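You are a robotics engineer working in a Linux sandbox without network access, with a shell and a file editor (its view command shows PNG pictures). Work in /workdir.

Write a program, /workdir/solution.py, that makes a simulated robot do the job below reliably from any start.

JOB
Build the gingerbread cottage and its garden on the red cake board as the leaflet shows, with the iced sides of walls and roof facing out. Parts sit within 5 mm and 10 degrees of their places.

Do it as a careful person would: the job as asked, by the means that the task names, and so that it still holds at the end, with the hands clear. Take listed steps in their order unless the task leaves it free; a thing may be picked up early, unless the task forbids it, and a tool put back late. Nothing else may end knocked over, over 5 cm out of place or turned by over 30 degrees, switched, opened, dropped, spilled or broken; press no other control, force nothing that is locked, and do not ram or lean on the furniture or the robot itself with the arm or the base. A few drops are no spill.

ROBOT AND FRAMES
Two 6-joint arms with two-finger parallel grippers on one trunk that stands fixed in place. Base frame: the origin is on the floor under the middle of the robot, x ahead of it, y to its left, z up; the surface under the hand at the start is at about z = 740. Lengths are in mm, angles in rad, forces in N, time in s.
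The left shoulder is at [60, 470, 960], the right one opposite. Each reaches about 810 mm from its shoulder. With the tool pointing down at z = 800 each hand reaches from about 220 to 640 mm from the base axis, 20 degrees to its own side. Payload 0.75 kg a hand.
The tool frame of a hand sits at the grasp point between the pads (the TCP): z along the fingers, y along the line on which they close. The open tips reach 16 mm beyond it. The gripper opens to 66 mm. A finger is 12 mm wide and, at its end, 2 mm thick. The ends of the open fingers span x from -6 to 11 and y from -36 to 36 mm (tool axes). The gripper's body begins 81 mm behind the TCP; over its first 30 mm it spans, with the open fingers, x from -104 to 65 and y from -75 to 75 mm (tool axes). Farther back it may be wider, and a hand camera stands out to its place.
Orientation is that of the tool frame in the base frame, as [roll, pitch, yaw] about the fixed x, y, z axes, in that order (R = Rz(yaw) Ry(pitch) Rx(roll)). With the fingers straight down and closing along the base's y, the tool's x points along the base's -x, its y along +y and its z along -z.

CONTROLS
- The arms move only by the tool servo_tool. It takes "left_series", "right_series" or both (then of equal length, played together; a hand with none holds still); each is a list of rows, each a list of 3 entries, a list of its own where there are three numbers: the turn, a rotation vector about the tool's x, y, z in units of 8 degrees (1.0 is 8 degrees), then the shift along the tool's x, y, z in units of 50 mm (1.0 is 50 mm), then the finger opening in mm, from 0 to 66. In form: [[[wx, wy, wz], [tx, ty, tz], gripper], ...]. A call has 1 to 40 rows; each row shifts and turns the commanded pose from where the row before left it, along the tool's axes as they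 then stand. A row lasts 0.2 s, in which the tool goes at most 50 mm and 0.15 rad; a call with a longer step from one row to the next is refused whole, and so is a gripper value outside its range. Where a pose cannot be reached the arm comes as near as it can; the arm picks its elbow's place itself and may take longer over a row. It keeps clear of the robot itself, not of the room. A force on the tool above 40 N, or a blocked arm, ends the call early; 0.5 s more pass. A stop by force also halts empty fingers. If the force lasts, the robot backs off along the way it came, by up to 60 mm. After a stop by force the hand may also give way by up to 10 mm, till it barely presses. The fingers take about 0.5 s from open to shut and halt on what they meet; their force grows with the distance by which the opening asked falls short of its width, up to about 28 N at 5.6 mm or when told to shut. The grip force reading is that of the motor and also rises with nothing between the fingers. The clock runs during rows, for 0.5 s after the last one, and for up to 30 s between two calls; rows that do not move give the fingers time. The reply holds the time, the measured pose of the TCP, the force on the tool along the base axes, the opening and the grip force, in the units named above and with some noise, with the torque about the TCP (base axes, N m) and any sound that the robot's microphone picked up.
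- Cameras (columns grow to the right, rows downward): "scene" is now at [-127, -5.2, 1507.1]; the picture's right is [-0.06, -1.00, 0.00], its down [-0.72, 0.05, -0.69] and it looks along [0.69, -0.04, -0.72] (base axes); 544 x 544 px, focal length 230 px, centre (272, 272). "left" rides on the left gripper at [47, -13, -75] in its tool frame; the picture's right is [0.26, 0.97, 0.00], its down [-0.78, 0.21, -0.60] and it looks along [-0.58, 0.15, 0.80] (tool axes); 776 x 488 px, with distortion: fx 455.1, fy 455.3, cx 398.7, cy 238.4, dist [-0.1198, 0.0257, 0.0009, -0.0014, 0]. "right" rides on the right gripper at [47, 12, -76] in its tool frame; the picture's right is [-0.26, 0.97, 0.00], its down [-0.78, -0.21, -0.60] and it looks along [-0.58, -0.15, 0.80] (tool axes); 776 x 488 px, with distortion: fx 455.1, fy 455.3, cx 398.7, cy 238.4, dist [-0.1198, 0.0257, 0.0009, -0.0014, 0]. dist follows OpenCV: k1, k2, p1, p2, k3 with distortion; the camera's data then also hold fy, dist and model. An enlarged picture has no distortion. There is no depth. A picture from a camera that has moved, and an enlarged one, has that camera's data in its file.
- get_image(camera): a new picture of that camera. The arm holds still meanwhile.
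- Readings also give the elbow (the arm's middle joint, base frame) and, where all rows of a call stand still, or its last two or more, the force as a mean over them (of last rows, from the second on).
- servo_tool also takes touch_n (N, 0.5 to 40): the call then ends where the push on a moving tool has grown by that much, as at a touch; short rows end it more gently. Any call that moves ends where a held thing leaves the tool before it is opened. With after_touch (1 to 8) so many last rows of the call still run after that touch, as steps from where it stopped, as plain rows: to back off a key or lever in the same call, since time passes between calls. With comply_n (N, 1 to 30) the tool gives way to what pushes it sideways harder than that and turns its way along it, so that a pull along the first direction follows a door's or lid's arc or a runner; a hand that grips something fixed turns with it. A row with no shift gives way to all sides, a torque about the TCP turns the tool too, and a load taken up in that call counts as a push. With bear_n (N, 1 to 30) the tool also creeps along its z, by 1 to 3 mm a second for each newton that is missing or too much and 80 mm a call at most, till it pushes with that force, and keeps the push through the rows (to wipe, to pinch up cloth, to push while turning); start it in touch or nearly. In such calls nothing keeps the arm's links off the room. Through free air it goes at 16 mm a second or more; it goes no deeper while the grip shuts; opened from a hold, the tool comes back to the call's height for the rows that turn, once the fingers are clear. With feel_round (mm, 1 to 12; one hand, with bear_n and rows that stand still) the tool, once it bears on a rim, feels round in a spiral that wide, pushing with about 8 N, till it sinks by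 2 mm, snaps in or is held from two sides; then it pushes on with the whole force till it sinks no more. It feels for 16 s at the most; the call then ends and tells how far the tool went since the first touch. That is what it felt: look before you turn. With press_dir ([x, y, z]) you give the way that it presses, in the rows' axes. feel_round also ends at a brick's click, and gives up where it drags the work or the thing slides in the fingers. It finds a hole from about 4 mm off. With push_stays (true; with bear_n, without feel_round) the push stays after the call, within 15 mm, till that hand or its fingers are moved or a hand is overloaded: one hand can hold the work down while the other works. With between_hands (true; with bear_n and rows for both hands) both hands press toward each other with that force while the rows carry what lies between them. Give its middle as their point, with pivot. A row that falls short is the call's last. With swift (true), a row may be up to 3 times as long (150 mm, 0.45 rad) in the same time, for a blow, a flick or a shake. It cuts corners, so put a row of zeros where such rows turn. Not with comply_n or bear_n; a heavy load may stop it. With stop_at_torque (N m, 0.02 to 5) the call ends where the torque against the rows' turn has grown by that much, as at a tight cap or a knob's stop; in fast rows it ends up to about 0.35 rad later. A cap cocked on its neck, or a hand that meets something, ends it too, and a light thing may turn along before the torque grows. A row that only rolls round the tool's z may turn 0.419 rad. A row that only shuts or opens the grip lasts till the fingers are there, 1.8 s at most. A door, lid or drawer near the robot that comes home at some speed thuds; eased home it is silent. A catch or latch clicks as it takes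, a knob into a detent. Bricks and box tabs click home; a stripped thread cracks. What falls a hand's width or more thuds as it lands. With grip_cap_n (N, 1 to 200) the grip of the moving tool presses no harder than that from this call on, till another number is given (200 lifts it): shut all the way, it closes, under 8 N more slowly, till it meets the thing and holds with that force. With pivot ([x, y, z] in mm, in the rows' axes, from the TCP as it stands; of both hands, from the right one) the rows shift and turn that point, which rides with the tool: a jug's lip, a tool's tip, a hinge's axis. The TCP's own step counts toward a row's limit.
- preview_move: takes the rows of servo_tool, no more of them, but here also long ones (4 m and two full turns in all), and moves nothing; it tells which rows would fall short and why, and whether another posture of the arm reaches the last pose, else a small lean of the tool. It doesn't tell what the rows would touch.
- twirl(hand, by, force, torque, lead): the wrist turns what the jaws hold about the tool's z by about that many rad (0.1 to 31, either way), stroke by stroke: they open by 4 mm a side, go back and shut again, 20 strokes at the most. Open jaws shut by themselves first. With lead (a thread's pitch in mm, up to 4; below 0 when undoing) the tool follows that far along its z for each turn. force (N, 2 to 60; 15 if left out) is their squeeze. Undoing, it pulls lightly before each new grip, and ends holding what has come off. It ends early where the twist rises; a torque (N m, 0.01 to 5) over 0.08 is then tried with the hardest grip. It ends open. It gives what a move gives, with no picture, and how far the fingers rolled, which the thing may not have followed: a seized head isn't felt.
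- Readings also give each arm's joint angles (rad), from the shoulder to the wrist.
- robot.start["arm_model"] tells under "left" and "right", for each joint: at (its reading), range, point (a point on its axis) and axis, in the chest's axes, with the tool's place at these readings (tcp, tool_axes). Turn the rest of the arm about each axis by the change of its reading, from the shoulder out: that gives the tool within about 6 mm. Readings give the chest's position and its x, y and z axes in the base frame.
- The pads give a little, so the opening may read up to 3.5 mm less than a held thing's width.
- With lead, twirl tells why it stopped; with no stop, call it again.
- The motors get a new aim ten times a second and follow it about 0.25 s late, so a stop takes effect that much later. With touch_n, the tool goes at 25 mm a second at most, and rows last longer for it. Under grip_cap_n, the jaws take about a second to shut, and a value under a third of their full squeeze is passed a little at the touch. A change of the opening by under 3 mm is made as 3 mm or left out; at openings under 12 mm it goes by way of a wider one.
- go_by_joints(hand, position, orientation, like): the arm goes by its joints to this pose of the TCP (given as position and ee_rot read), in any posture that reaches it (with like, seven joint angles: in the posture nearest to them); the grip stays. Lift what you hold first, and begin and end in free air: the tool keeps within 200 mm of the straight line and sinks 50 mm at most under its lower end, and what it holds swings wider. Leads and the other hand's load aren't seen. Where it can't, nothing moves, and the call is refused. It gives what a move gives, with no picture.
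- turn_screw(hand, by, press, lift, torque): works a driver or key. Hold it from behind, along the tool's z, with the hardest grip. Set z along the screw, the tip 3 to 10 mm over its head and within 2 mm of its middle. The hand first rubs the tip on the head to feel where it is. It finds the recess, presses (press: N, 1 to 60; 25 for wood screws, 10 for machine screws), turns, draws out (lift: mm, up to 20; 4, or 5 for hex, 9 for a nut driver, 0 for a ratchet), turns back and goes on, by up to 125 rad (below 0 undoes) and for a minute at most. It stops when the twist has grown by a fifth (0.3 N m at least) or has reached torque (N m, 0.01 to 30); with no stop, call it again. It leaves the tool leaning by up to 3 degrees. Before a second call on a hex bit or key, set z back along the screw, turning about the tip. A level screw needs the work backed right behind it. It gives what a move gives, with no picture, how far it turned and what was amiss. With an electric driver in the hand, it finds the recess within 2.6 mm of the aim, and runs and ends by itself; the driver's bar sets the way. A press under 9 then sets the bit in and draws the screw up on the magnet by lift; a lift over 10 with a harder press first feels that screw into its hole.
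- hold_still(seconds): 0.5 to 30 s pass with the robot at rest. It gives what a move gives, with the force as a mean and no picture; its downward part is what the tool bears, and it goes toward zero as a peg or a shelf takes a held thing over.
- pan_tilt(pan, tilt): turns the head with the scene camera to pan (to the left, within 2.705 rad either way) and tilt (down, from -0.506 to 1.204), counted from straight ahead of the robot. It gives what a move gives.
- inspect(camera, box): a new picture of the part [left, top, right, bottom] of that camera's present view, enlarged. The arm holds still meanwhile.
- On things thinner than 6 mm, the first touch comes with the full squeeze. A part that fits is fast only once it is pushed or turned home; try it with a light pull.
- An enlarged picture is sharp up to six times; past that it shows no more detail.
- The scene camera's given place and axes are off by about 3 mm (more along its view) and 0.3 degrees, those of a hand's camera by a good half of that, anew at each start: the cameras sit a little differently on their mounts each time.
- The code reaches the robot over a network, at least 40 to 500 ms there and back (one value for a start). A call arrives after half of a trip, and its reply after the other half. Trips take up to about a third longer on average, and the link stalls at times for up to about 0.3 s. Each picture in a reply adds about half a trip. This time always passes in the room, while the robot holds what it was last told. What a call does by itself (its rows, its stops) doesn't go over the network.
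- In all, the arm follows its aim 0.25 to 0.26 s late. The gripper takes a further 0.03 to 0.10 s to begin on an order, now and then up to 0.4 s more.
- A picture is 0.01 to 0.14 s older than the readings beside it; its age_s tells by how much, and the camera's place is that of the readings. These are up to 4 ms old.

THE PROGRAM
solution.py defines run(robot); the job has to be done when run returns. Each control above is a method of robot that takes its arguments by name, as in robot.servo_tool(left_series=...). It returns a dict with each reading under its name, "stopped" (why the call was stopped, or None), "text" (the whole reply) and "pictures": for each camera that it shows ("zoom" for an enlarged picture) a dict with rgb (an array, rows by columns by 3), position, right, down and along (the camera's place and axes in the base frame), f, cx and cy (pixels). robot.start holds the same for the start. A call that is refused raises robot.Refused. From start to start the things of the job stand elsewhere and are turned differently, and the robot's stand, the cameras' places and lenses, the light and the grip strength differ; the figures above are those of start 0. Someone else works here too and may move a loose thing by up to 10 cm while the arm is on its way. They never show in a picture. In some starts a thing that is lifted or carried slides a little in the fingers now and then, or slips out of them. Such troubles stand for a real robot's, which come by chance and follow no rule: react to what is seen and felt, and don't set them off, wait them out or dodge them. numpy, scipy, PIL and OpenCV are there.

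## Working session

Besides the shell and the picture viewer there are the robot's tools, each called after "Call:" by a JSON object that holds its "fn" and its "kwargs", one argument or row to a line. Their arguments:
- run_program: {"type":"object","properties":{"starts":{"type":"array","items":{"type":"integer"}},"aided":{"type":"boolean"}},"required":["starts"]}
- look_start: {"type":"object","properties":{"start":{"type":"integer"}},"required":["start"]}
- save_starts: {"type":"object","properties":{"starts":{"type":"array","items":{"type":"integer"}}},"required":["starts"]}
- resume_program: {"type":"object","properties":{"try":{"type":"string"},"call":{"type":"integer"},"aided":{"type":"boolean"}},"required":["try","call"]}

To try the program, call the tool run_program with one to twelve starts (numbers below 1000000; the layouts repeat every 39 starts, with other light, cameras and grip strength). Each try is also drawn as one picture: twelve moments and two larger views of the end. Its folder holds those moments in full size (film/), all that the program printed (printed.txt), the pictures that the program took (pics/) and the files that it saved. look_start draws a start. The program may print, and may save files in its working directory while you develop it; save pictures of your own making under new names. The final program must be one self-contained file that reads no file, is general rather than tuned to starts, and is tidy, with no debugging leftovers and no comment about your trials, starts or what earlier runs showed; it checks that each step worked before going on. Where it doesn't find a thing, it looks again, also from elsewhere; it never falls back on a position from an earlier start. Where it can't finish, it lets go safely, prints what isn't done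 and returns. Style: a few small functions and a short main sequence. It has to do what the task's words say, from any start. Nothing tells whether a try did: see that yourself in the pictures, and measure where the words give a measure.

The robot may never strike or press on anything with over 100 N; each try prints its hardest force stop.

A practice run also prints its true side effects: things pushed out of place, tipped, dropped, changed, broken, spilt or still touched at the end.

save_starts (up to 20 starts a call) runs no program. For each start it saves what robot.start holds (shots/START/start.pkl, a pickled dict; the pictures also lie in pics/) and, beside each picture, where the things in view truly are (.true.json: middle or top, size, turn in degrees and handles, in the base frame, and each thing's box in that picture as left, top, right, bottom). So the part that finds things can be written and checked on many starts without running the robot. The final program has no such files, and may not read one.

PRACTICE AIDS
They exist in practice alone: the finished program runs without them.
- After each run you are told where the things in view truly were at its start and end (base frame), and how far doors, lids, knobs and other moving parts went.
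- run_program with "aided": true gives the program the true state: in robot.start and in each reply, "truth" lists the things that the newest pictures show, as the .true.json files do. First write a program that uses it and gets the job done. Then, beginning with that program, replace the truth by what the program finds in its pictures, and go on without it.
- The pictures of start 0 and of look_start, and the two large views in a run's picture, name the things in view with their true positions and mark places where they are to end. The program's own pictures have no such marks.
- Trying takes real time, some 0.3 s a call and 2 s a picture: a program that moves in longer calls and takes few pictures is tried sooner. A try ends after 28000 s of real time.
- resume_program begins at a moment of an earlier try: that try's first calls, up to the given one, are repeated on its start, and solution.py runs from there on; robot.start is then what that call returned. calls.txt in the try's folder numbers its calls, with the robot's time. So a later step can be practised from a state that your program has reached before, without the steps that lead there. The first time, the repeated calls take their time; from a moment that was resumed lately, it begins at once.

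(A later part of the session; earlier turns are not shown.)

Call:
{"fn": "run_program", "kwargs": {
  "starts": [79,99,110,41,48,50,54,58,59,61,69,70],
  "aided": true
}}

```text
start 79: the program ran to its end; ended at 2090 s after 1440 calls; force stops 0; side effects: none; picture: runs/024_start79/film.png
truly, at the start (base frame, mm): gingerbread side wall middle [396.0, 198.0, 785.0], turned -96.0 degrees; gingerbread side wall middle [450.0, 192.0, 785.0], turned -96.0 degrees; gingerbread door gable middle [611.0, 174.0, 807.0], turned -96.0 degrees; gingerbread window gable middle [665.0, 168.0, 807.0], turned -96.0 degrees; sugar door middle [433.0, 305.0, 773.0], turned -6.0 degrees; gingerbread roof panel middle [504.0, 186.0, 798.0], turned -96.0 degrees; gingerbread roof panel middle [557.0, 180.0, 798.0], turned -96.0 degrees; gingerbread chimney middle [508.0, 296.0, 771.0], turned -96.0 degrees; tree cookie middle [595.0, -300.0, 788.0], turned -90.0 degrees; tree cookie middle [595.0, -375.0, 788.0], turned -90.0 degrees; tree cookie middle [595.0, -450.0, 788.0], turned -90.0 degrees; lollipop middle [478.0, -243.0, 748.0], turned -54.0 degrees; lollipop middle [372.0, -416.0, 754.0], turned -135.0 degrees; gingerbread fence middle [465.0, -325.0, 770.0], turned -90.0 degrees; gingerbread fence middle [465.0, -425.0, 770.0], turned -90.0 degrees; gumdrop middle [561.0, -299.0, 762.0], turned 107.0 degrees
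truly, at the end (base frame, mm): gingerbread side wall middle [540.0, -24.0, 785.0], turned -178.0 degrees; gingerbread side wall middle [542.0, -115.0, 785.0], turned 2.0 degrees; gingerbread door gable middle [496.0, -71.0, 807.0], turned -88.0 degrees; gingerbread window gable middle [586.0, -69.0, 807.0], turned 92.0 degrees; sugar door middle [473.0, -90.0, 773.0], turned 1.0 degrees; gingerbread roof panel middle [539.0, -32.0, 834.0], turned -179.0 degrees; gingerbread roof panel middle [541.0, -108.0, 834.0], turned 1.0 degrees; gingerbread chimney middle [541.0, -70.0, 875.0], turned -89.0 degrees; tree cookie middle [584.0, -176.0, 788.0], turned -88.0 degrees; tree cookie middle [508.0, 39.0, 788.0], turned -88.0 degrees; tree cookie middle [578.0, 40.0, 788.0], turned -88.0 degrees; lollipop middle [453.0, -167.0, 783.0], turned 9.0 degrees; lollipop middle [446.0, 24.0, 783.0], turned 64.0 degrees; gingerbread fence middle [396.0, -171.0, 770.0], turned 92.0 degrees; gingerbread fence middle [391.0, 23.0, 770.0], turned 92.0 degrees; gumdrop middle [434.0, -102.0, 762.0], turned -56.0 degrees
All parts are in their places.

start 99: the program ran to its end; ended at 2609 s after 1492 calls; force stops 0; side effects: none; picture: runs/024_start99/film.png
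truly, at the start (base frame, mm): gingerbread side wall middle [294.0, 338.0, 785.0], turned -94.0 degrees; gingerbread side wall middle [348.0, 334.0, 785.0], turned -94.0 degrees; gingerbread door gable middle [509.0, 324.0, 807.0], turned -94.0 degrees; gingerbread window gable middle [563.0, 320.0, 807.0], turned -94.0 degrees; sugar door middle [326.0, 446.0, 773.0], turned -4.0 degrees; gingerbread roof panel middle [402.0, 331.0, 798.0], turned -94.0 degrees; gingerbread roof panel middle [456.0, 327.0, 798.0], turned -94.0 degrees; gingerbread chimney middle [379.0, 446.0, 771.0], turned 176.0 degrees; tree cookie middle [495.0, -150.0, 788.0], turned -90.0 degrees; tree cookie middle [495.0, -225.0, 788.0], turned -90.0 degrees; tree cookie middle [495.0, -300.0, 788.0], turned -90.0 degrees; lollipop middle [452.0, -164.0, 759.0], turned 31.0 degrees; lollipop middle [528.0, -215.0, 759.0], turned 155.0 degrees; gingerbread fence middle [365.0, -175.0, 770.0], turned -90.0 degrees; gingerbread fence middle [365.0, -275.0, 770.0], turned -90.0 degrees; gumdrop middle [260.0, -88.0, 749.0], turned -131.0 degrees
truly, at the end (base frame, mm): gingerbread side wall middle [481.0, 110.0, 785.0], turned -180.0 degrees; gingerbread side wall middle [481.0, 20.0, 785.0], turned 0.0 degrees; gingerbread door gable middle [435.0, 65.0, 807.0], turned -90.0 degrees; gingerbread window gable middle [526.0, 65.0, 807.0], turned 90.0 degrees; sugar door middle [412.0, 46.0, 773.0], turned 180.0 degrees; gingerbread roof panel middle [482.0, 103.0, 834.0], turned -180.0 degrees; gingerbread roof panel middle [481.0, 27.0, 834.0], turned 0.0 degrees; gingerbread chimney middle [481.0, 64.0, 876.0], turned -90.0 degrees; tree cookie middle [520.0, -43.0, 788.0], turned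 -90.0 degrees; tree cookie middle [451.0, 173.0, 788.0], turned -91.0 degrees; tree cookie middle [521.0, 173.0, 788.0], turned -91.0 degrees; lollipop middle [388.0, 161.0, 783.0], turned 164.0 degrees; lollipop middle [388.0, -30.0, 783.0], turned -114.0 degrees; gingerbread fence middle [332.0, -31.0, 770.0], turned 90.0 degrees; gingerbread fence middle [333.0, 162.0, 770.0], turned -89.0 degrees; gumdrop middle [374.0, 36.0, 762.0], turned -130.0 degrees
Setback: too far for the right arm.
All parts are in their places.

start 110: the program ran to its end; ended at 2390 s after 1490 calls; force stops 0; side effects: none; picture: runs/024_start110/film.png
truly, at the start (base frame, mm): gingerbread side wall middle [390.0, 280.0, 785.0], turned -90.0 degrees; gingerbread side wall middle [444.0, 280.0, 785.0], turned -90.0 degrees; gingerbread door gable middle [606.0, 280.0, 807.0], turned -90.0 degrees; gingerbread window gable middle [660.0, 280.0, 807.0], turned -90.0 degrees; sugar door middle [415.0, 390.0, 773.0], turned 0.0 degrees; gingerbread roof panel middle [498.0, 280.0, 798.0], turned -90.0 degrees; gingerbread roof panel middle [552.0, 280.0, 798.0], turned -90.0 degrees; gingerbread chimney middle [490.0, 390.0, 771.0], turned -90.0 degrees; tree cookie middle [586.0, -196.0, 788.0], turned -85.0 degrees; tree cookie middle [593.0, -271.0, 788.0], turned -85.0 degrees; tree cookie middle [599.0, -345.0, 788.0], turned -85.0 degrees; lollipop middle [484.0, -193.0, 759.0], turned -13.0 degrees; gingerbread fence middle [459.0, -232.0, 770.0], turned -85.0 degrees; gingerbread fence middle [468.0, -332.0, 770.0], turned -85.0 degrees; iced cake board middle [535.0, 15.0, 754.0], turned -90.0 degrees; biscuit rack middle [525.0, 305.0, 756.0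], turned -90.0 degrees
truly, at the end (base frame, mm): gingerbread side wall middle [570.0, 67.0, 785.0], turned -179.0 degrees; gingerbread side wall middle [571.0, -23.0, 785.0], turned 1.0 degrees; gingerbread door gable middle [525.0, 21.0, 807.0], turned -90.0 degrees; gingerbread window gable middle [615.0, 24.0, 807.0], turned 90.0 degrees; sugar door middle [502.0, 2.0, 773.0], turned -180.0 degrees; gingerbread roof panel middle [569.0, 60.0, 834.0], turned -178.0 degrees; gingerbread roof panel middle [569.0, -16.0, 834.0], turned 2.0 degrees; gingerbread chimney middle [569.0, 22.0, 875.0], turned 92.0 degrees; tree cookie middle [611.0, -86.0, 788.0], turned -90.0 degrees; tree cookie middle [539.0, 130.0, 788.0], turned -90.0 degrees; tree cookie middle [610.0, 131.0, 788.0], turned -90.0 degrees; lollipop middle [480.0, 116.0, 783.0], turned 169.0 degrees; lollipop middle [479.0, -74.0, 783.0], turned 139.0 degrees; gingerbread fence middle [423.0, -75.0, 770.0], turned -90.0 degrees; gingerbread fence middle [422.0, 118.0, 770.0], turned 90.0 degrees; gumdrop middle [464.0, -8.0, 762.0], turned -93.0 degrees
Setback: the lollipop is not where it was thought to be.
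All parts are in their places.

start 41: the program ran to its end; ended at 1051 s after 411 calls; force stops 0; side effects: none; picture: runs/024_start41/film.png
truly, at the start (base frame, mm): gingerbread side wall middle [344.0, 174.0, 785.0], turned -87.0 degrees; gingerbread side wall middle [398.0, 177.0, 785.0], turned -87.0 degrees; gingerbread door gable middle [559.0, 187.0, 807.0], turned -87.0 degrees; gingerbread window gable middle [613.0, 190.0, 807.0], turned -87.0 degrees; sugar door middle [362.0, 285.0, 773.0], turned 3.0 degrees; gingerbread roof panel middle [451.0, 180.0, 798.0], turned -87.0 degrees; gingerbread roof panel middle [505.0, 184.0, 798.0], turned -87.0 degrees; gingerbread chimney middle [437.0, 290.0, 771.0], turned -87.0 degrees; tree cookie middle [538.0, -300.0, 788.0], turned -89.0 degrees; tree cookie middle [540.0, -375.0, 788.0], turned -89.0 degrees; tree cookie middle [541.0, -450.0, 788.0], turned -89.0 degrees; lollipop middle [503.0, -302.0, 759.0], turned 148.0 degrees; lollipop middle [496.0, -375.0, 759.0], turned 146.0 degrees; gingerbread fence middle [408.0, -328.0, 770.0], turned -89.0 degrees; gingerbread fence middle [411.0, -428.0, 770.0], turned -89.0 degrees; gumdrop middle [573.0, -398.0, 762.0], turned 144.0 degrees
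truly, at the end (base frame, mm): gingerbread side wall middle [499.0, -47.0, 785.0], turned 179.0 degrees; gingerbread side wall middle [496.0, -136.0, 785.0], turned -1.0 degrees; gingerbread door gable middle [453.0, -91.0, 807.0], turned -91.0 degrees; gingerbread window gable middle [585.0, 192.0, 807.0], turned -87.0 degrees; sugar door middle [335.0, 287.0, 773.0], turned 3.0 degrees; gingerbread roof panel middle [425.0, 183.0, 798.0], turned -87.0 degrees; gingerbread roof panel middle [479.0, 186.0, 798.0], turned -87.0 degrees; gingerbread chimney middle [410.0, 291.0, 771.0], turned -87.0 degrees; tree cookie middle [538.0, -300.0, 788.0], turned -89.0 degrees; tree cookie middle [540.0, -375.0, 788.0], turned -89.0 degrees; tree cookie middle [541.0, -450.0, 788.0], turned -89.0 degrees; lollipop middle [503.0, -302.0, 759.0], turned 148.0 degrees; lollipop middle [496.0, -375.0, 759.0], turned 146.0 degrees; gingerbread fence middle [408.0, -328.0, 770.0], turned -89.0 degrees; gingerbread fence middle [411.0, -428.0, 770.0], turned -89.0 degrees; gumdrop middle [365.0, -323.0, 762.0], turned -48.0 degrees
Setback: the yellow gumdrop is not to be found.
Setback: no way to bring the window gable to its place.
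Setback: no way to bring the window gable to its place.
Setback: no way to bring the window gable to its place.
Setback: no way to bring the window gable to its place.
Setback: no way to bring the window gable to its place.
Setback: no way to bring the window gable to its place.
Setback: no way to bring the window gable to its place.
Setback: no way to bring the window gable to its place.
Setback: no way to bring the window gable to its place.
Setback: no way to bring the window gable to its place.
Setback: no way to bring the window gable to its place.
Stopped: the window gable could not be set in its place.
Not in place: window gable, door, roof panel, roof panel, chimney, tree, tree, tree, lollipop, lollipop, fence, fence, purple gumdrop, purple gumdrop, yellow gumdrop, yellow gumdrop.

start 48: the program ran to its end; ended at 1994 s after 1337 calls; force stops 0; side effects: none; picture: runs/024_start48/film.png
truly, at the start (base frame, mm): gingerbread side wall middle [290.0, 324.0, 785.0], turned -87.0 degrees; gingerbread side wall middle [344.0, 327.0, 785.0], turned -87.0 degrees; gingerbread door gable middle [506.0, 336.0, 807.0], turned -87.0 degrees; gingerbread window gable middle [560.0, 339.0, 807.0], turned -87.0 degrees; sugar door middle [309.0, 435.0, 773.0], turned 3.0 degrees; gingerbread roof panel middle [398.0, 330.0, 798.0], turned -87.0 degrees; gingerbread roof panel middle [452.0, 333.0, 798.0], turned -87.0 degrees; gingerbread chimney middle [384.0, 439.0, 771.0], turned -87.0 degrees; tree cookie middle [495.0, -150.0, 788.0], turned -90.0 degrees; tree cookie middle [495.0, -225.0, 788.0], turned -90.0 degrees; tree cookie middle [495.0, -300.0, 788.0], turned -90.0 degrees; lollipop middle [437.0, -146.0, 759.0], turned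 -72.0 degrees; lollipop middle [578.0, -212.0, 771.0], turned -63.0 degrees; gingerbread fence middle [365.0, -175.0, 770.0], turned -90.0 degrees; gingerbread fence middle [365.0, -275.0, 770.0], turned -90.0 degrees; gumdrop middle [389.0, -121.0, 762.0], turned -86.0 degrees
truly, at the end (base frame, mm): gingerbread side wall middle [481.0, 110.0, 785.0], turned -179.0 degrees; gingerbread side wall middle [481.0, 20.0, 785.0], turned 1.0 degrees; gingerbread door gable middle [435.0, 64.0, 807.0], turned -90.0 degrees; gingerbread window gable middle [525.0, 65.0, 807.0], turned 90.0 degrees; sugar door middle [412.0, 46.0, 773.0], turned 180.0 degrees; gingerbread roof panel middle [482.0, 103.0, 834.0], turned -180.0 degrees; gingerbread roof panel middle [480.0, 27.0, 834.0], turned 0.0 degrees; gingerbread chimney middle [481.0, 65.0, 876.0], turned 90.0 degrees; tree cookie middle [520.0, -43.0, 788.0], turned -90.0 degrees; tree cookie middle [450.0, 174.0, 788.0], turned -90.0 degrees; tree cookie middle [521.0, 173.0, 788.0], turned -89.0 degrees; lollipop middle [389.0, 161.0, 783.0], turned 145.0 degrees; lollipop middle [388.0, -30.0, 783.0], turned -51.0 degrees; gingerbread fence middle [333.0, -31.0, 770.0], turned -90.0 degrees; gingerbread fence middle [332.0, 163.0, 770.0], turned 89.0 degrees; gumdrop middle [373.0, 36.0, 762.0], turned 117.0 degrees
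Setback: too far for the right arm.
All parts are in their places.

start 50: the program ran to its end; ended at 2136 s after 1482 calls; force stops 0; side effects: none; picture: runs/024_start50/film.png
truly, at the start (base frame, mm): gingerbread side wall middle [299.0, 134.0, 785.0], turned -93.0 degrees; gingerbread side wall middle [353.0, 132.0, 785.0], turned -93.0 degrees; gingerbread door gable middle [514.0, 125.0, 807.0], turned -93.0 degrees; gingerbread window gable middle [568.0, 122.0, 807.0], turned -93.0 degrees; sugar door middle [329.0, 243.0, 773.0], turned -3.0 degrees; gingerbread roof panel middle [406.0, 129.0, 798.0], turned -93.0 degrees; gingerbread roof panel middle [460.0, 127.0, 798.0], turned -93.0 degrees; gingerbread chimney middle [404.0, 240.0, 771.0], turned -93.0 degrees; tree cookie middle [495.0, -350.0, 788.0], turned -90.0 degrees; tree cookie middle [495.0, -425.0, 788.0], turned -90.0 degrees; tree cookie middle [495.0, -500.0, 788.0], turned -90.0 degrees; lollipop middle [272.0, -409.0, 754.0], turned -109.0 degrees; lollipop middle [555.0, -497.0, 759.0], turned -126.0 degrees; gingerbread fence middle [365.0, -375.0, 770.0], turned -90.0 degrees; gingerbread fence middle [365.0, -475.0, 770.0], turned -90.0 degrees; gumdrop middle [463.0, -362.0, 762.0], turned 37.0 degrees
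truly, at the end (base frame, mm): gingerbread side wall middle [481.0, -90.0, 785.0], turned -180.0 degrees; gingerbread side wall middle [481.0, -180.0, 785.0], turned 0.0 degrees; gingerbread door gable middle [436.0, -136.0, 807.0], turned -90.0 degrees; gingerbread window gable middle [526.0, -135.0, 807.0], turned 90.0 degrees; sugar door middle [413.0, -153.0, 773.0], turned 0.0 degrees; gingerbread roof panel middle [481.0, -97.0, 834.0], turned -179.0 degrees; gingerbread roof panel middle [483.0, -173.0, 834.0], turned 1.0 degrees; gingerbread chimney middle [483.0, -135.0, 875.0], turned -89.0 degrees; tree cookie middle [520.0, -243.0, 788.0], turned -91.0 degrees; tree cookie middle [451.0, -26.0, 788.0], turned -90.0 degrees; tree cookie middle [522.0, -27.0, 788.0], turned -90.0 degrees; lollipop middle [390.0, -39.0, 783.0], turned -16.0 degrees; lollipop middle [389.0, -230.0, 783.0], turned 81.0 degrees; gingerbread fence middle [333.0, -231.0, 770.0], turned 90.0 degrees; gingerbread fence middle [334.0, -38.0, 770.0], turned -90.0 degrees; gumdrop middle [374.0, -165.0, 762.0], turned -140.0 degrees
All parts are in their places.

start 54: the program ran to its end; ended at 2095 s after 1413 calls; force stops 0; side effects: none; picture: runs/024_start54/film.png
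truly, at the start (base frame, mm): gingerbread side wall middle [341.0, 173.0, 785.0], turned -88.0 degrees; gingerbread side wall middle [395.0, 175.0, 785.0], turned -88.0 degrees; gingerbread door gable middle [557.0, 182.0, 807.0], turned -88.0 degrees; gingerbread window gable middle [611.0, 184.0, 807.0], turned -88.0 degrees; sugar door middle [362.0, 284.0, 773.0], turned 2.0 degrees; gingerbread roof panel middle [449.0, 178.0, 798.0], turned -88.0 degrees; gingerbread roof panel middle [503.0, 180.0, 798.0], turned -88.0 degrees; gingerbread chimney middle [437.0, 287.0, 771.0], turned -88.0 degrees; tree cookie middle [545.0, -300.0, 788.0], turned -90.0 degrees; tree cookie middle [545.0, -375.0, 788.0], turned -90.0 degrees; tree cookie middle [545.0, -450.0, 788.0], turned -90.0 degrees; lollipop middle [399.0, -257.0, 754.0], turned -30.0 degrees; lollipop middle [580.0, -449.0, 759.0], turned 9.0 degrees; gingerbread fence middle [415.0, -325.0, 770.0], turned -90.0 degrees; gingerbread fence middle [415.0, -425.0, 770.0], turned -90.0 degrees; gumdrop middle [326.0, -309.0, 762.0], turned -135.0 degrees
truly, at the end (base frame, mm): gingerbread side wall middle [492.0, -47.0, 785.0], turned 179.0 degrees; gingerbread side wall middle [492.0, -137.0, 785.0], turned -1.0 degrees; gingerbread door gable middle [447.0, -91.0, 807.0], turned -91.0 degrees; gingerbread window gable middle [537.0, -94.0, 807.0], turned 90.0 degrees; sugar door middle [422.0, -111.0, 773.0], turned -1.0 degrees; gingerbread roof panel middle [493.0, -55.0, 834.0], turned 178.0 degrees; gingerbread roof panel middle [490.0, -130.0, 834.0], turned -2.0 degrees; gingerbread chimney middle [493.0, -93.0, 875.0], turned -92.0 degrees; tree cookie middle [530.0, -201.0, 788.0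], turned -91.0 degrees; tree cookie middle [464.0, 16.0, 788.0], turned 89.0 degrees; tree cookie middle [535.0, 14.0, 788.0], turned -92.0 degrees; lollipop middle [398.0, -186.0, 783.0], turned 83.0 degrees; gingerbread fence middle [343.0, -187.0, 770.0], turned 89.0 degrees; gingerbread fence middle [345.0, 6.0, 770.0], turned -91.0 degrees; gumdrop middle [386.0, -60.0, 762.0], turned -7.0 degrees; gumdrop middle [384.0, -121.0, 762.0], turned 160.0 degrees
All parts are in their places.

start 58: the program ran to its end; ended at 2427 s after 1433 calls; force stops 0; side effects: none; picture: runs/024_start58/film.png
truly, at the start (base frame, mm): gingerbread side wall middle [352.0, 223.0, 785.0], turned -84.0 degrees; gingerbread side wall middle [406.0, 228.0, 785.0], turned -84.0 degrees; gingerbread door gable middle [567.0, 244.0, 807.0], turned -84.0 degrees; gingerbread window gable middle [620.0, 250.0, 807.0], turned -84.0 degrees; sugar door middle [366.0, 335.0, 773.0], turned 6.0 degrees; gingerbread roof panel middle [459.0, 233.0, 798.0], turned -84.0 degrees; gingerbread roof panel middle [513.0, 239.0, 798.0], turned -84.0 degrees; gingerbread chimney middle [440.0, 342.0, 771.0], turned -84.0 degrees; tree cookie middle [527.0, -248.0, 788.0], turned -90.0 degrees; tree cookie middle [527.0, -323.0, 788.0], turned -90.0 degrees; tree cookie middle [528.0, -398.0, 788.0], turned -90.0 degrees; lollipop middle [326.0, -257.0, 759.0], turned 67.0 degrees; lollipop middle [323.0, -417.0, 759.0], turned 65.0 degrees; gingerbread fence middle [397.0, -274.0, 770.0], turned -90.0 degrees; gingerbread fence middle [397.0, -374.0, 770.0], turned -90.0 degrees; gumdrop middle [423.0, -248.0, 762.0], turned 177.0 degrees
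truly, at the end (base frame, mm): gingerbread side wall middle [491.0, 3.0, 785.0], turned 178.0 degrees; gingerbread side wall middle [489.0, -87.0, 785.0], turned -2.0 degrees; gingerbread door gable middle [445.0, -41.0, 807.0], turned -92.0 degrees; gingerbread window gable middle [536.0, -43.0, 807.0], turned 88.0 degrees; sugar door middle [421.0, -60.0, 773.0], turned 179.0 degrees; gingerbread roof panel middle [492.0, -4.0, 834.0], turned 178.0 degrees; gingerbread roof panel middle [489.0, -80.0, 834.0], turned -2.0 degrees; gingerbread chimney middle [491.0, -42.0, 875.0], turned -92.0 degrees; tree cookie middle [527.0, -150.0, 788.0], turned -92.0 degrees; tree cookie middle [462.0, 67.0, 788.0], turned -92.0 degrees; tree cookie middle [531.0, 66.0, 788.0], turned -90.0 degrees; lollipop middle [395.0, -135.0, 783.0], turned 68.0 degrees; lollipop middle [400.0, 55.0, 783.0], turned 137.0 degrees; gingerbread fence middle [340.0, -135.0, 770.0], turned -91.0 degrees; gingerbread fence middle [343.0, 58.0, 770.0], turned 89.0 degrees; gumdrop middle [383.0, -70.0, 762.0], turned 8.0 degrees
All parts are in their places.

start 59: the program ran to its end; ended at 2253 s after 1321 calls; force stops 0; side effects: none; picture: runs/024_start59/film.png
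truly, at the start (base frame, mm): gingerbread side wall middle [342.0, 321.0, 785.0], turned -81.0 degrees; gingerbread side wall middle [396.0, 330.0, 785.0], turned -81.0 degrees; gingerbread door gable middle [556.0, 354.0, 807.0], turned -81.0 degrees; gingerbread window gable middle [609.0, 362.0, 807.0], turned -81.0 degrees; sugar door middle [351.0, 434.0, 773.0], turned 9.0 degrees; gingerbread roof panel middle [449.0, 338.0, 798.0], turned -81.0 degrees; gingerbread roof panel middle [503.0, 346.0, 798.0], turned -81.0 degrees; gingerbread chimney middle [425.0, 445.0, 771.0], turned -81.0 degrees; tree cookie middle [551.0, -173.0, 788.0], turned -98.0 degrees; tree cookie middle [540.0, -247.0, 788.0], turned -98.0 degrees; tree cookie middle [529.0, -321.0, 788.0], turned -98.0 degrees; lollipop middle [456.0, -150.0, 759.0], turned 40.0 degrees; lollipop middle [323.0, -284.0, 759.0], turned 156.0 degrees; gingerbread fence middle [418.0, -179.0, 770.0], turned -98.0 degrees; gingerbread fence middle [404.0, -277.0, 770.0], turned -98.0 degrees; gumdrop middle [413.0, -113.0, 762.0], turned -45.0 degrees
truly, at the end (base frame, mm): gingerbread side wall middle [488.0, 111.0, 785.0], turned -180.0 degrees; gingerbread side wall middle [488.0, 21.0, 785.0], turned 0.0 degrees; gingerbread door gable middle [442.0, 66.0, 807.0], turned -91.0 degrees; gingerbread window gable middle [533.0, 66.0, 807.0], turned 90.0 degrees; sugar door middle [419.0, 47.0, 773.0], turned 180.0 degrees; gingerbread roof panel middle [490.0, 104.0, 835.0], turned -180.0 degrees; gingerbread roof panel middle [487.0, 28.0, 835.0], turned 0.0 degrees; gingerbread chimney middle [488.0, 66.0, 876.0], turned 90.0 degrees; tree cookie middle [527.0, -42.0, 788.0], turned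 -90.0 degrees; tree cookie middle [457.0, 174.0, 788.0], turned -91.0 degrees; tree cookie middle [527.0, 174.0, 788.0], turned -91.0 degrees; lollipop middle [395.0, -29.0, 783.0], turned 95.0 degrees; lollipop middle [396.0, 162.0, 783.0], turned 155.0 degrees; gingerbread fence middle [340.0, -30.0, 770.0], turned 90.0 degrees; gingerbread fence middle [340.0, 164.0, 770.0], turned 90.0 degrees; gumdrop middle [380.0, 97.0, 762.0], turned -151.0 degrees
All parts are in their places.

start 61: the program ran to its end; ended at 1042 s after 418 calls; force stops 0; side effects: none; picture: runs/024_start61/film.png
truly, at the start (base frame, mm): gingerbread side wall middle [340.0, 180.0, 785.0], turned -90.0 degrees; gingerbread side wall middle [394.0, 180.0, 785.0], turned -90.0 degrees; gingerbread door gable middle [556.0, 180.0, 807.0], turned -90.0 degrees; gingerbread window gable middle [610.0, 180.0, 807.0], turned -90.0 degrees; sugar door middle [365.0, 290.0, 773.0], turned 0.0 degrees; gingerbread roof panel middle [448.0, 180.0, 798.0], turned -90.0 degrees; gingerbread roof panel middle [502.0, 180.0, 798.0], turned -90.0 degrees; gingerbread chimney middle [440.0, 290.0, 771.0], turned -90.0 degrees; tree cookie middle [559.0, -307.0, 788.0], turned -93.0 degrees; tree cookie middle [555.0, -382.0, 788.0], turned -93.0 degrees; tree cookie middle [552.0, -457.0, 788.0], turned -93.0 degrees; lollipop middle [354.0, -263.0, 757.0], turned 172.0 degrees; lollipop middle [409.0, -483.0, 759.0], turned 1.0 degrees; gingerbread fence middle [428.0, -326.0, 770.0], turned -93.0 degrees; gingerbread fence middle [423.0, -426.0, 770.0], turned -93.0 degrees; gumdrop middle [453.0, -328.0, 762.0], turned 86.0 degrees
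truly, at the end (base frame, mm): gingerbread side wall middle [499.0, -46.0, 785.0], turned 179.0 degrees; gingerbread side wall middle [498.0, -136.0, 785.0], turned -1.0 degrees; gingerbread door gable middle [454.0, -91.0, 807.0], turned -91.0 degrees; gingerbread window gable middle [588.0, 183.0, 807.0], turned -90.0 degrees; sugar door middle [344.0, 292.0, 773.0], turned 0.0 degrees; gingerbread roof panel middle [427.0, 183.0, 798.0], turned -90.0 degrees; gingerbread roof panel middle [481.0, 183.0, 798.0], turned -90.0 degrees; gingerbread chimney middle [419.0, 292.0, 771.0], turned -90.0 degrees; tree cookie middle [559.0, -307.0, 788.0], turned -93.0 degrees; tree cookie middle [555.0, -382.0, 788.0], turned -93.0 degrees; tree cookie middle [552.0, -457.0, 788.0], turned -93.0 degrees; lollipop middle [480.0, -468.0, 759.0], turned 86.0 degrees; lollipop middle [409.0, -483.0, 759.0], turned 1.0 degrees; gingerbread fence middle [428.0, -326.0, 770.0], turned -93.0 degrees; gingerbread fence middle [423.0, -426.0, 770.0], turned -93.0 degrees; gumdrop middle [383.0, -364.0, 762.0], turned -41.0 degrees
Setback: no way to bring the window gable to its place.
Setback: no way to bring the window gable to its place.
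Setback: no way to bring the window gable to its place.
Setback: no way to bring the window gable to its place.
Setback: no way to bring the window gable to its place.
Setback: no way to bring the window gable to its place.
Setback: no way to bring the window gable to its place.
Setback: no way to bring the window gable to its place.
Setback: no way to bring the window gable to its place.
Setback: no way to bring the window gable to its place.
Setback: no way to bring the window gable to its place.
Stopped: the window gable could not be set in its place.
Not in place: window gable, door, roof panel, roof panel, chimney, tree, tree, tree, lollipop, lollipop, fence, fence, purple gumdrop, purple gumdrop, yellow gumdrop, yellow gumdrop.

start 69: the program ran to its end; ended at 2241 s after 1500 calls; force stops 0; side effects: none; picture: runs/024_start69/film.png
truly, at the start (base frame, mm): gingerbread side wall middle [390.0, 180.0, 785.0], turned -90.0 degrees; gingerbread side wall middle [444.0, 180.0, 785.0], turned -90.0 degrees; gingerbread door gable middle [606.0, 180.0, 807.0], turned -90.0 degrees; gingerbread window gable middle [660.0, 180.0, 807.0], turned -90.0 degrees; sugar door middle [415.0, 290.0, 773.0], turned 0.0 degrees; gingerbread roof panel middle [498.0, 180.0, 798.0], turned -90.0 degrees; gingerbread roof panel middle [552.0, 180.0, 798.0], turned -90.0 degrees; gingerbread chimney middle [490.0, 290.0, 771.0], turned -90.0 degrees; tree cookie middle [595.0, -300.0, 788.0], turned -90.0 degrees; tree cookie middle [595.0, -375.0, 788.0], turned -90.0 degrees; tree cookie middle [595.0, -450.0, 788.0], turned -90.0 degrees; lollipop middle [503.0, -257.0, 771.0], turned -116.0 degrees; lollipop middle [569.0, -394.0, 759.0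], turned -95.0 degrees; gingerbread fence middle [465.0, -325.0, 770.0], turned -90.0 degrees; gingerbread fence middle [465.0, -425.0, 770.0], turned -90.0 degrees; gumdrop middle [433.0, -268.0, 762.0], turned -27.0 degrees
truly, at the end (base frame, mm): gingerbread side wall middle [546.0, -28.0, 785.0], turned -179.0 degrees; gingerbread side wall middle [548.0, -118.0, 785.0], turned 1.0 degrees; gingerbread door gable middle [502.0, -74.0, 807.0], turned -89.0 degrees; gingerbread window gable middle [592.0, -72.0, 807.0], turned 91.0 degrees; sugar door middle [479.0, -93.0, 773.0], turned 1.0 degrees; gingerbread roof panel middle [546.0, -35.0, 834.0], turned -179.0 degrees; gingerbread roof panel middle [548.0, -111.0, 834.0], turned 1.0 degrees; gingerbread chimney middle [546.0, -74.0, 875.0], turned -89.0 degrees; tree cookie middle [589.0, -181.0, 788.0], turned -89.0 degrees; tree cookie middle [515.0, 35.0, 788.0], turned -89.0 degrees; tree cookie middle [585.0, 36.0, 788.0], turned -89.0 degrees; lollipop middle [453.0, 20.0, 783.0], turned -142.0 degrees; lollipop middle [459.0, -170.0, 783.0], turned -163.0 degrees; gingerbread fence middle [401.0, -173.0, 770.0], turned 91.0 degrees; gingerbread fence middle [397.0, 20.0, 770.0], turned -89.0 degrees; gumdrop middle [440.0, -45.0, 762.0], turned -150.0 degrees
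All parts are in their places.

start 70: the program ran to its end; ended at 2164 s after 1458 calls; force stops 0; side effects: none; picture: runs/024_start70/film.png
truly, at the start (base frame, mm): gingerbread side wall middle [343.0, 125.0, 785.0], turned -92.0 degrees; gingerbread side wall middle [397.0, 123.0, 785.0], turned -92.0 degrees; gingerbread door gable middle [559.0, 117.0, 807.0], turned -92.0 degrees; gingerbread window gable middle [613.0, 115.0, 807.0], turned -92.0 degrees; sugar door middle [372.0, 234.0, 773.0], turned -2.0 degrees; gingerbread roof panel middle [451.0, 121.0, 798.0], turned -92.0 degrees; gingerbread roof panel middle [505.0, 119.0, 798.0], turned -92.0 degrees; gingerbread chimney middle [447.0, 231.0, 771.0], turned -92.0 degrees; tree cookie middle [523.0, -354.0, 788.0], turned -86.0 degrees; tree cookie middle [529.0, -429.0, 788.0], turned -86.0 degrees; tree cookie middle [535.0, -503.0, 788.0], turned -86.0 degrees; lollipop middle [490.0, -368.0, 759.0], turned -150.0 degrees; lollipop middle [581.0, -447.0, 759.0], turned -158.0 degrees; gingerbread fence middle [396.0, -389.0, 770.0], turned -86.0 degrees; gingerbread fence middle [403.0, -488.0, 770.0], turned -86.0 degrees; gumdrop middle [494.0, -407.0, 762.0], turned -95.0 degrees
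truly, at the end (base frame, mm): gingerbread side wall middle [495.0, -96.0, 785.0], turned 179.0 degrees; gingerbread side wall middle [493.0, -186.0, 785.0], turned -1.0 degrees; gingerbread door gable middle [449.0, -140.0, 807.0], turned -91.0 degrees; gingerbread window gable middle [538.0, -142.0, 807.0], turned 89.0 degrees; sugar door middle [424.0, -159.0, 773.0], turned -1.0 degrees; gingerbread roof panel middle [495.0, -104.0, 834.0], turned 179.0 degrees; gingerbread roof panel middle [495.0, -179.0, 834.0], turned -1.0 degrees; gingerbread chimney middle [495.0, -141.0, 875.0], turned -91.0 degrees; tree cookie middle [523.0, -354.0, 788.0], turned -86.0 degrees; tree cookie middle [529.0, -429.0, 788.0], turned -86.0 degrees; tree cookie middle [347.0, -43.0, 788.0], turned -92.0 degrees; lollipop middle [490.0, -368.0, 759.0], turned -150.0 degrees; lollipop middle [581.0, -447.0, 759.0], turned -158.0 degrees; gingerbread fence middle [396.0, -389.0, 770.0], turned -86.0 degrees; gingerbread fence middle [403.0, -488.0, 770.0], turned -86.0 degrees; gumdrop middle [349.0, -354.0, 761.0], turned -24.0 degrees
Stopped: the tree could not be set in its place.
Not in place: tree, tree, tree, lollipop, lollipop, fence, fence, purple gumdrop, purple gumdrop, yellow gumdrop, yellow gumdrop.
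```

```bash
cd /workdir; for s in 41 61; do echo == $s; grep -h "plan \|SETBACK\|=====\|relaxed\|plate board\|plate rack\|!!" runs/024_start$s/dev.log | sed 's/  */ /g' | cut -c1-170 | uniq | head -34; done; echo == 70; grep -h "plan \|SETBACK\|=====\|relaxed\|!!" runs/024_start70/dev.log | sed 's/  */ /g' | cut -c1-170 | sed -n '/===== 7/,$p' | head -50
```

```text
== 41
[4 8s] plate board at [482.4 -84.6] off home [482.4 -84.6 752. -0. 0.2 -0.1]
[5 8s] plate rack at [475.4 202.2] off home [475.4 202.2 752. -0. 0.2 3.3]
[70 180s] SETBACK the yellow gumdrop is not to be found
[72 186s] plate board at [482.6 -84.6] off home [ 0. -0. -0. -0. 0. -0.]
[102 243s] plate board at [449.8 -90.3] off home [-32.8 -5.8 -0. -0. 0.1 -1.2]
[103 243s] plan side wall right cost 1.7 pad [ 9.4 0. 57.1] w 6.0 cpu 1.9
[125 277s] plan side wall right cost 0.0 pad [11. -0.3 54.4] w 6.0 cpu 0.0
[156 323s] ===== 0 side wall 80s [ 0.7 0.7 -0.4 -2.6 0.7 -1.7]
[157 323s] plan side wall left cost 5.0 pad [ 9.4 0. 52.2] w 6.0 -> pad [-8.4 0. 57.1] cpu 2.9
[176 362s] plan side wall left cost 4.6 pad [ 8.4 -0.5 52.3] w 6.0 -> pad [-8.4 0. 57.1] cpu 2.1
[199 399s] plan side wall right cost 0.0 pad [-8.6 -0.4 57.2] w 6.0 cpu 0.0
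[238 455s] ===== 1 side wall 132s [ 0.7 0.1 -0.6 -0.6 0.9 0.2]
[241 470s] plate rack at [475.7 202.5] off home [-0.2 0. -0. 0. 0.1 0. ]
[264 511s] plate rack at [448.2 204.6] off home [-27.7 2.1 -0. -0. 0.1 -0.1]
[265 511s] plan door gable left cost 1.2 pad [-27.3 0. 70.4] w 6.0 cpu 2.3
[285 540s] plan door gable left cost 0.0 pad [-27.6 0.4 70.8] w 6.0 cpu 0.0
[337 596s] ===== 2 door gable 85s [ 0.8 -0.7 0. -0.1 -0.4 -0.4]
[338 596s] SETBACK no way to bring the window gable to its place
[341 627s] plate board at [449.8 -90.2] off home [-32.8 -5.7 -0. -0. 0. -1.1]
[342 627s] plate rack at [448.2 204.5] off home [-27.7 2. 0. -0.1 0.1 -0.1]
[347 637s] SETBACK no way to bring the window gable to its place
[349 672s] plate board at [449.8 -90.2] off home [-32.8 -5.7 -0. -0. 0. -1.1]
[350 672s] plate rack at [447.9 204.4] off home [-28. 1.9 0. -0.2 0.3 -0.2]
[354 681s] SETBACK no way to bring the window gable to its place
[356 715s] plate board at [449.8 -90.2] off home [-32.8 -5.7 -0. -0.1 0. -1.1]
[357 715s] plate rack at [447.7 204.4] off home [-28.2 1.9 0.1 -0.2 0.4 -0.2]
[361 724s] SETBACK no way to bring the window gable to its place
[363 760s] plate board at [449.8 -90.2] off home [-32.8 -5.7 -0.1 -0.1 0. -1.1]
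[364 760s] plate rack at [447.6 204.2] off home [-28.3 1.7 0.1 -0.3 0.5 -0.3]
[368 768s] SETBACK no way to bring the window gable to its place
[370 803s] plate board at [449.8 -90.2] off home [-32.8 -5.7 -0.1 -0.1 0. -1.1]
[371 803s] plate rack at [447.6 204.1] off home [-28.3 1.6 0.1 -0.4 0.5 -0.2]
[375 811s] SETBACK no way to bring the window gable to its place
[377 847s] plate board at [449.8 -90.2] off home [-32.8 -5.7 -0.1 -0.1 0. -1.2]
== 61
[4 8s] plate board at [482.5 -87.5] off home [482.5 -87.5 752. -0. -0.1 -0.2]
[5 8s] plate rack at [473.6 198. ] off home [473.6 198. 752.1 -0. -0.2 -0.2]
[57 146s] plan lollipop right cost 0.9 pad [ 0. 0. 52.5] w 21 cpu 1.2
[76 186s] plan lollipop right cost 0.1 pad [-0.8 0.1 51.6] w 21 cpu 0.1
[99 216s] ===== 11 lollipop 70s [ 40.1 -478.5 -24.4 11.8 76.5 6.2]
[102 230s] plate board at [482.4 -87.4] off home [ 0. -0. -0. -0. -0. 0.]
[129 282s] plate board at [450.1 -92.5] off home [-32.4 -5.1 -0. -0. -0. -1. ]
[130 282s] plan side wall right cost 1.7 pad [ 9.4 0. 57.1] w 6.0 cpu 2.3
[150 313s] plan side wall right cost 0.0 pad [10.5 -0.1 57.3] w 6.0 cpu 0.0
[179 356s] plate board at [450.1 -92.5] off home [-32.4 -5. -0. -0. -0. -1. ]
[180 356s] plate rack at [473.6 197.7] off home [-0.1 0. -0. 0. 0. 0. ]
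[182 356s] ===== 0 side wall 74s [ 0.2 -0.7 -0.2 0.8 -0.1 0.3]
[183 356s] plan side wall left cost 5.8 pad [27.3 0. 57.1] w 6.0 -> pad [-8.4 0. 52.2] cpu 4.0
[203 389s] plan side wall left cost 4.0 pad [27.1 -0. 57. ] w 6.0 -> pad [-8.4 0. 57.1] cpu 1.6
[232 432s] plan side wall right cost 0.0 pad [-9.2 -0.3 59.1] w 6.0 cpu 0.0
[259 473s] ===== 1 side wall 117s [ 0.5 -0.4 -0.2 -0.2 -0.2 0.4]
[262 485s] plate rack at [473.6 197.7] off home [-0.1 0.1 -0. 0. 0.1 0. ]
[286 526s] plate rack at [451.6 200.4] off home [-22.1 2.8 -0. -0.1 0.1 -0.1]
[287 526s] plan door gable left cost 1.2 pad [-27.3 0. 70.4] w 6.0 cpu 2.4
[307 555s] plan door gable left cost 0.2 pad [-28.6 0.3 69.4] w 6.0 cpu 0.0
[344 596s] ===== 2 door gable 70s [ 0.8 -0.8 0.5 -0.1 -0.3 -0.4]
[345 596s] SETBACK no way to bring the window gable to its place
[348 628s] plate board at [450.1 -92.4] off home [-32.4 -5. -0. -0. -0.1 -1. ]
[349 628s] plate rack at [451.6 200.5] off home [-22.2 2.8 0. -0.1 0.2 -0.1]
[354 638s] SETBACK no way to bring the window gable to its place
[356 671s] plate board at [450. -92.4] off home [-32.4 -5. -0. -0. -0.1 -1. ]
[357 671s] plate rack at [451.6 200.4] off home [-22.2 2.7 0.1 -0.1 0.2 -0.1]
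[361 677s] SETBACK no way to bring the window gable to its place
[363 708s] plate board at [450. -92.4] off home [-32.4 -5. -0.1 -0. -0.1 -1. ]
[364 708s] plate rack at [451.5 200.3] off home [-22.3 2.6 0.1 -0.2 0.2 -0.1]
[368 718s] SETBACK no way to bring the window gable to its place
[370 755s] plate board at [450.1 -92.4] off home [-32.4 -5. -0.1 -0. -0.1 -1. ]
[371 755s] plate rack at [451.4 200.2] off home [-22.4 2.6 0.1 -0.2 0.2 -0.1]
[375 764s] SETBACK no way to bring the window gable to its place
== 70
[852 1328s] ===== 7 chimney 129s [ 1. 0.2 -1.6 -0. 2.5 -0.8]
[881 1387s] plan tree right cost 6.7 pad [ 4.4 -0. 29.6] w 6 -> pad [-2.4 0. 58.2] cpu 2.2
[901 1415s] plan tree right cost 6.1 pad [ 5. 0.2 29.1] w 6 -> pad [-2.4 0. 58.2] cpu 8.0
[926 1457s] plan tree left cost 0.0 pad [-2.2 0.3 60.2] w 6 STOPOVER [348.2 -38.6 751.9] [-0. 0. 1.] cpu 3.6
[952 1493s] plan tree left cost 3.6 pad [-8.3 0. 41.4] w 6 cpu 1.4
[968 1518s] plan tree left cost 0.0 pad [-8. 0.4 42.5] w 6 STOPOVER [348.1 -39. 751.9] [-0. -0. 1.] cpu 3.5
[997 1552s] plan tree left cost 3.6 pad [-8.3 0. 41.4] w 6 cpu 1.4
[1015 1580s] plan tree left cost 0.0 pad [-7.7 0.3 40.4] w 6 STOPOVER [348.1 -38.9 751.9] [-0. -0. 1.] cpu 6.4
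[1045 1614s] plan tree left cost 3.6 pad [-8.3 0. 41.4] w 6 cpu 1.4
[1068 1644s] plan tree left cost 0.0 pad [-8.6 0.4 39.3] w 6 STOPOVER [348.3 -38.7 751.9] [-0. -0. 1.] cpu 1.9
[1095 1673s] plan tree left cost 3.6 pad [-8.3 0. 41.4] w 6 cpu 1.5
[1113 1698s] plan tree left cost 0.0 pad [-7.9 0.4 41.6] w 6 STOPOVER [348.1 -39. 751.9] [-0. -0. 1.] cpu 4.9
[1141 1732s] plan tree left cost 3.6 pad [-8.3 0. 41.4] w 6 cpu 1.3
[1157 1756s] plan tree left cost 0.0 pad [-8.4 0.4 41.1] w 6 STOPOVER [348. -39. 751.9] [-0. -0. 1.] cpu 5.0
[1183 1789s] plan tree left cost 3.6 pad [-8.3 0. 41.4] w 6 cpu 1.3
[1204 1819s] plan tree left cost 0.0 pad [-8.3 0.4 41.7] w 6 STOPOVER [348.2 -38.8 751.9] [-0. -0. 1.] cpu 7.6
[1231 1854s] plan tree left cost 2.3 pad [-3.4 0. 41.4] w 6 cpu 1.4
[1245 1877s] plan tree left cost 0.0 pad [-1.8 0.2 41.3] w 6 STOPOVER [348. -39.1 752. ] [-0. -0. 1.] cpu 3.3
[1270 1906s] plan tree left cost 3.6 pad [-8.3 0. 41.4] w 6 cpu 1.4
[1285 1928s] plan tree left cost 0.0 pad [-8. 0.4 41.1] w 6 STOPOVER [348. -39. 752.] [-0. -0. 1.] cpu 10.8
[1312 1965s] plan tree left cost 2.3 pad [-3.4 0. 41.4] w 6 cpu 1.4
[1326 1985s] plan tree left cost 0.0 pad [-3.5 0.3 40.4] w 6 STOPOVER [348.3 -38.8 751.9] [-0. -0. 1.] cpu 5.2
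[1362 2026s] plan tree left cost 3.6 pad [-8.3 0. 41.4] w 6 cpu 1.4
[1383 2056s] plan tree left cost 0.0 pad [-8.5 0.4 40.9] w 6 STOPOVER [348. -39. 751.9] [-0. -0. 1.] cpu 2.5
[1413 2089s] plan tree left cost 3.6 pad [-8.3 0. 41.4] w 6 cpu 1.3
[1429 2111s] plan tree left cost 0.0 pad [-7.8 0.4 41.7] w 6 STOPOVER [348.3 -38.7 751.9] [-0. -0. 1.] cpu 10.3
```

```bash
cd /workdir; ls; wc -l src/*.py; ls dev; ls runs | tail -20
```

```text
dev
pics
runs
shots
solution.py
src
start0
tmp
  136 src/a_geometry.py
  293 src/b_shapes.py
  413 src/c_vision.py
  183 src/d_hand.py
  289 src/e_plan.py
  344 src/f_bench.py
  357 src/g_skills.py
 2015 total
ba.py
ba2.py
base.py
bench.py
bench2.py
build.py
crop.py
descents.py
dips.py
e1.py
e2.py
e3.py
e4.py
e5.py
endpics.py
ends.py
f1.py
fake.py
forces.py
g1.py
g2.py
g3.py
g4.py
gf.py
hooks.py
idt.py
jr.py
k2.py
kin.py
layouts.pkl
layouts.py
lg.sh
lib.py
mont.py
montage.py
multi.py
params.json
pl.py
press.py
pt.py
pt2.py
pt3.py
pt4.py
pt5.py
pts.py
rec.py
rel.py
seg.sh
seq.py
shuts.py
state.py
sub.py
tilts.py
tip.py
vt.py
x1.py
x2.py
x3.py
x4.py
x5.py
x_lol.py
023_start21
023_start22
023_start29
023_start34
023_start38
023_start4
023_start71
023_start9
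024_start110
024_start41
024_start48
024_start50
024_start54
024_start58
024_start59
024_start61
024_start69
024_start70
024_start79
024_start99
```

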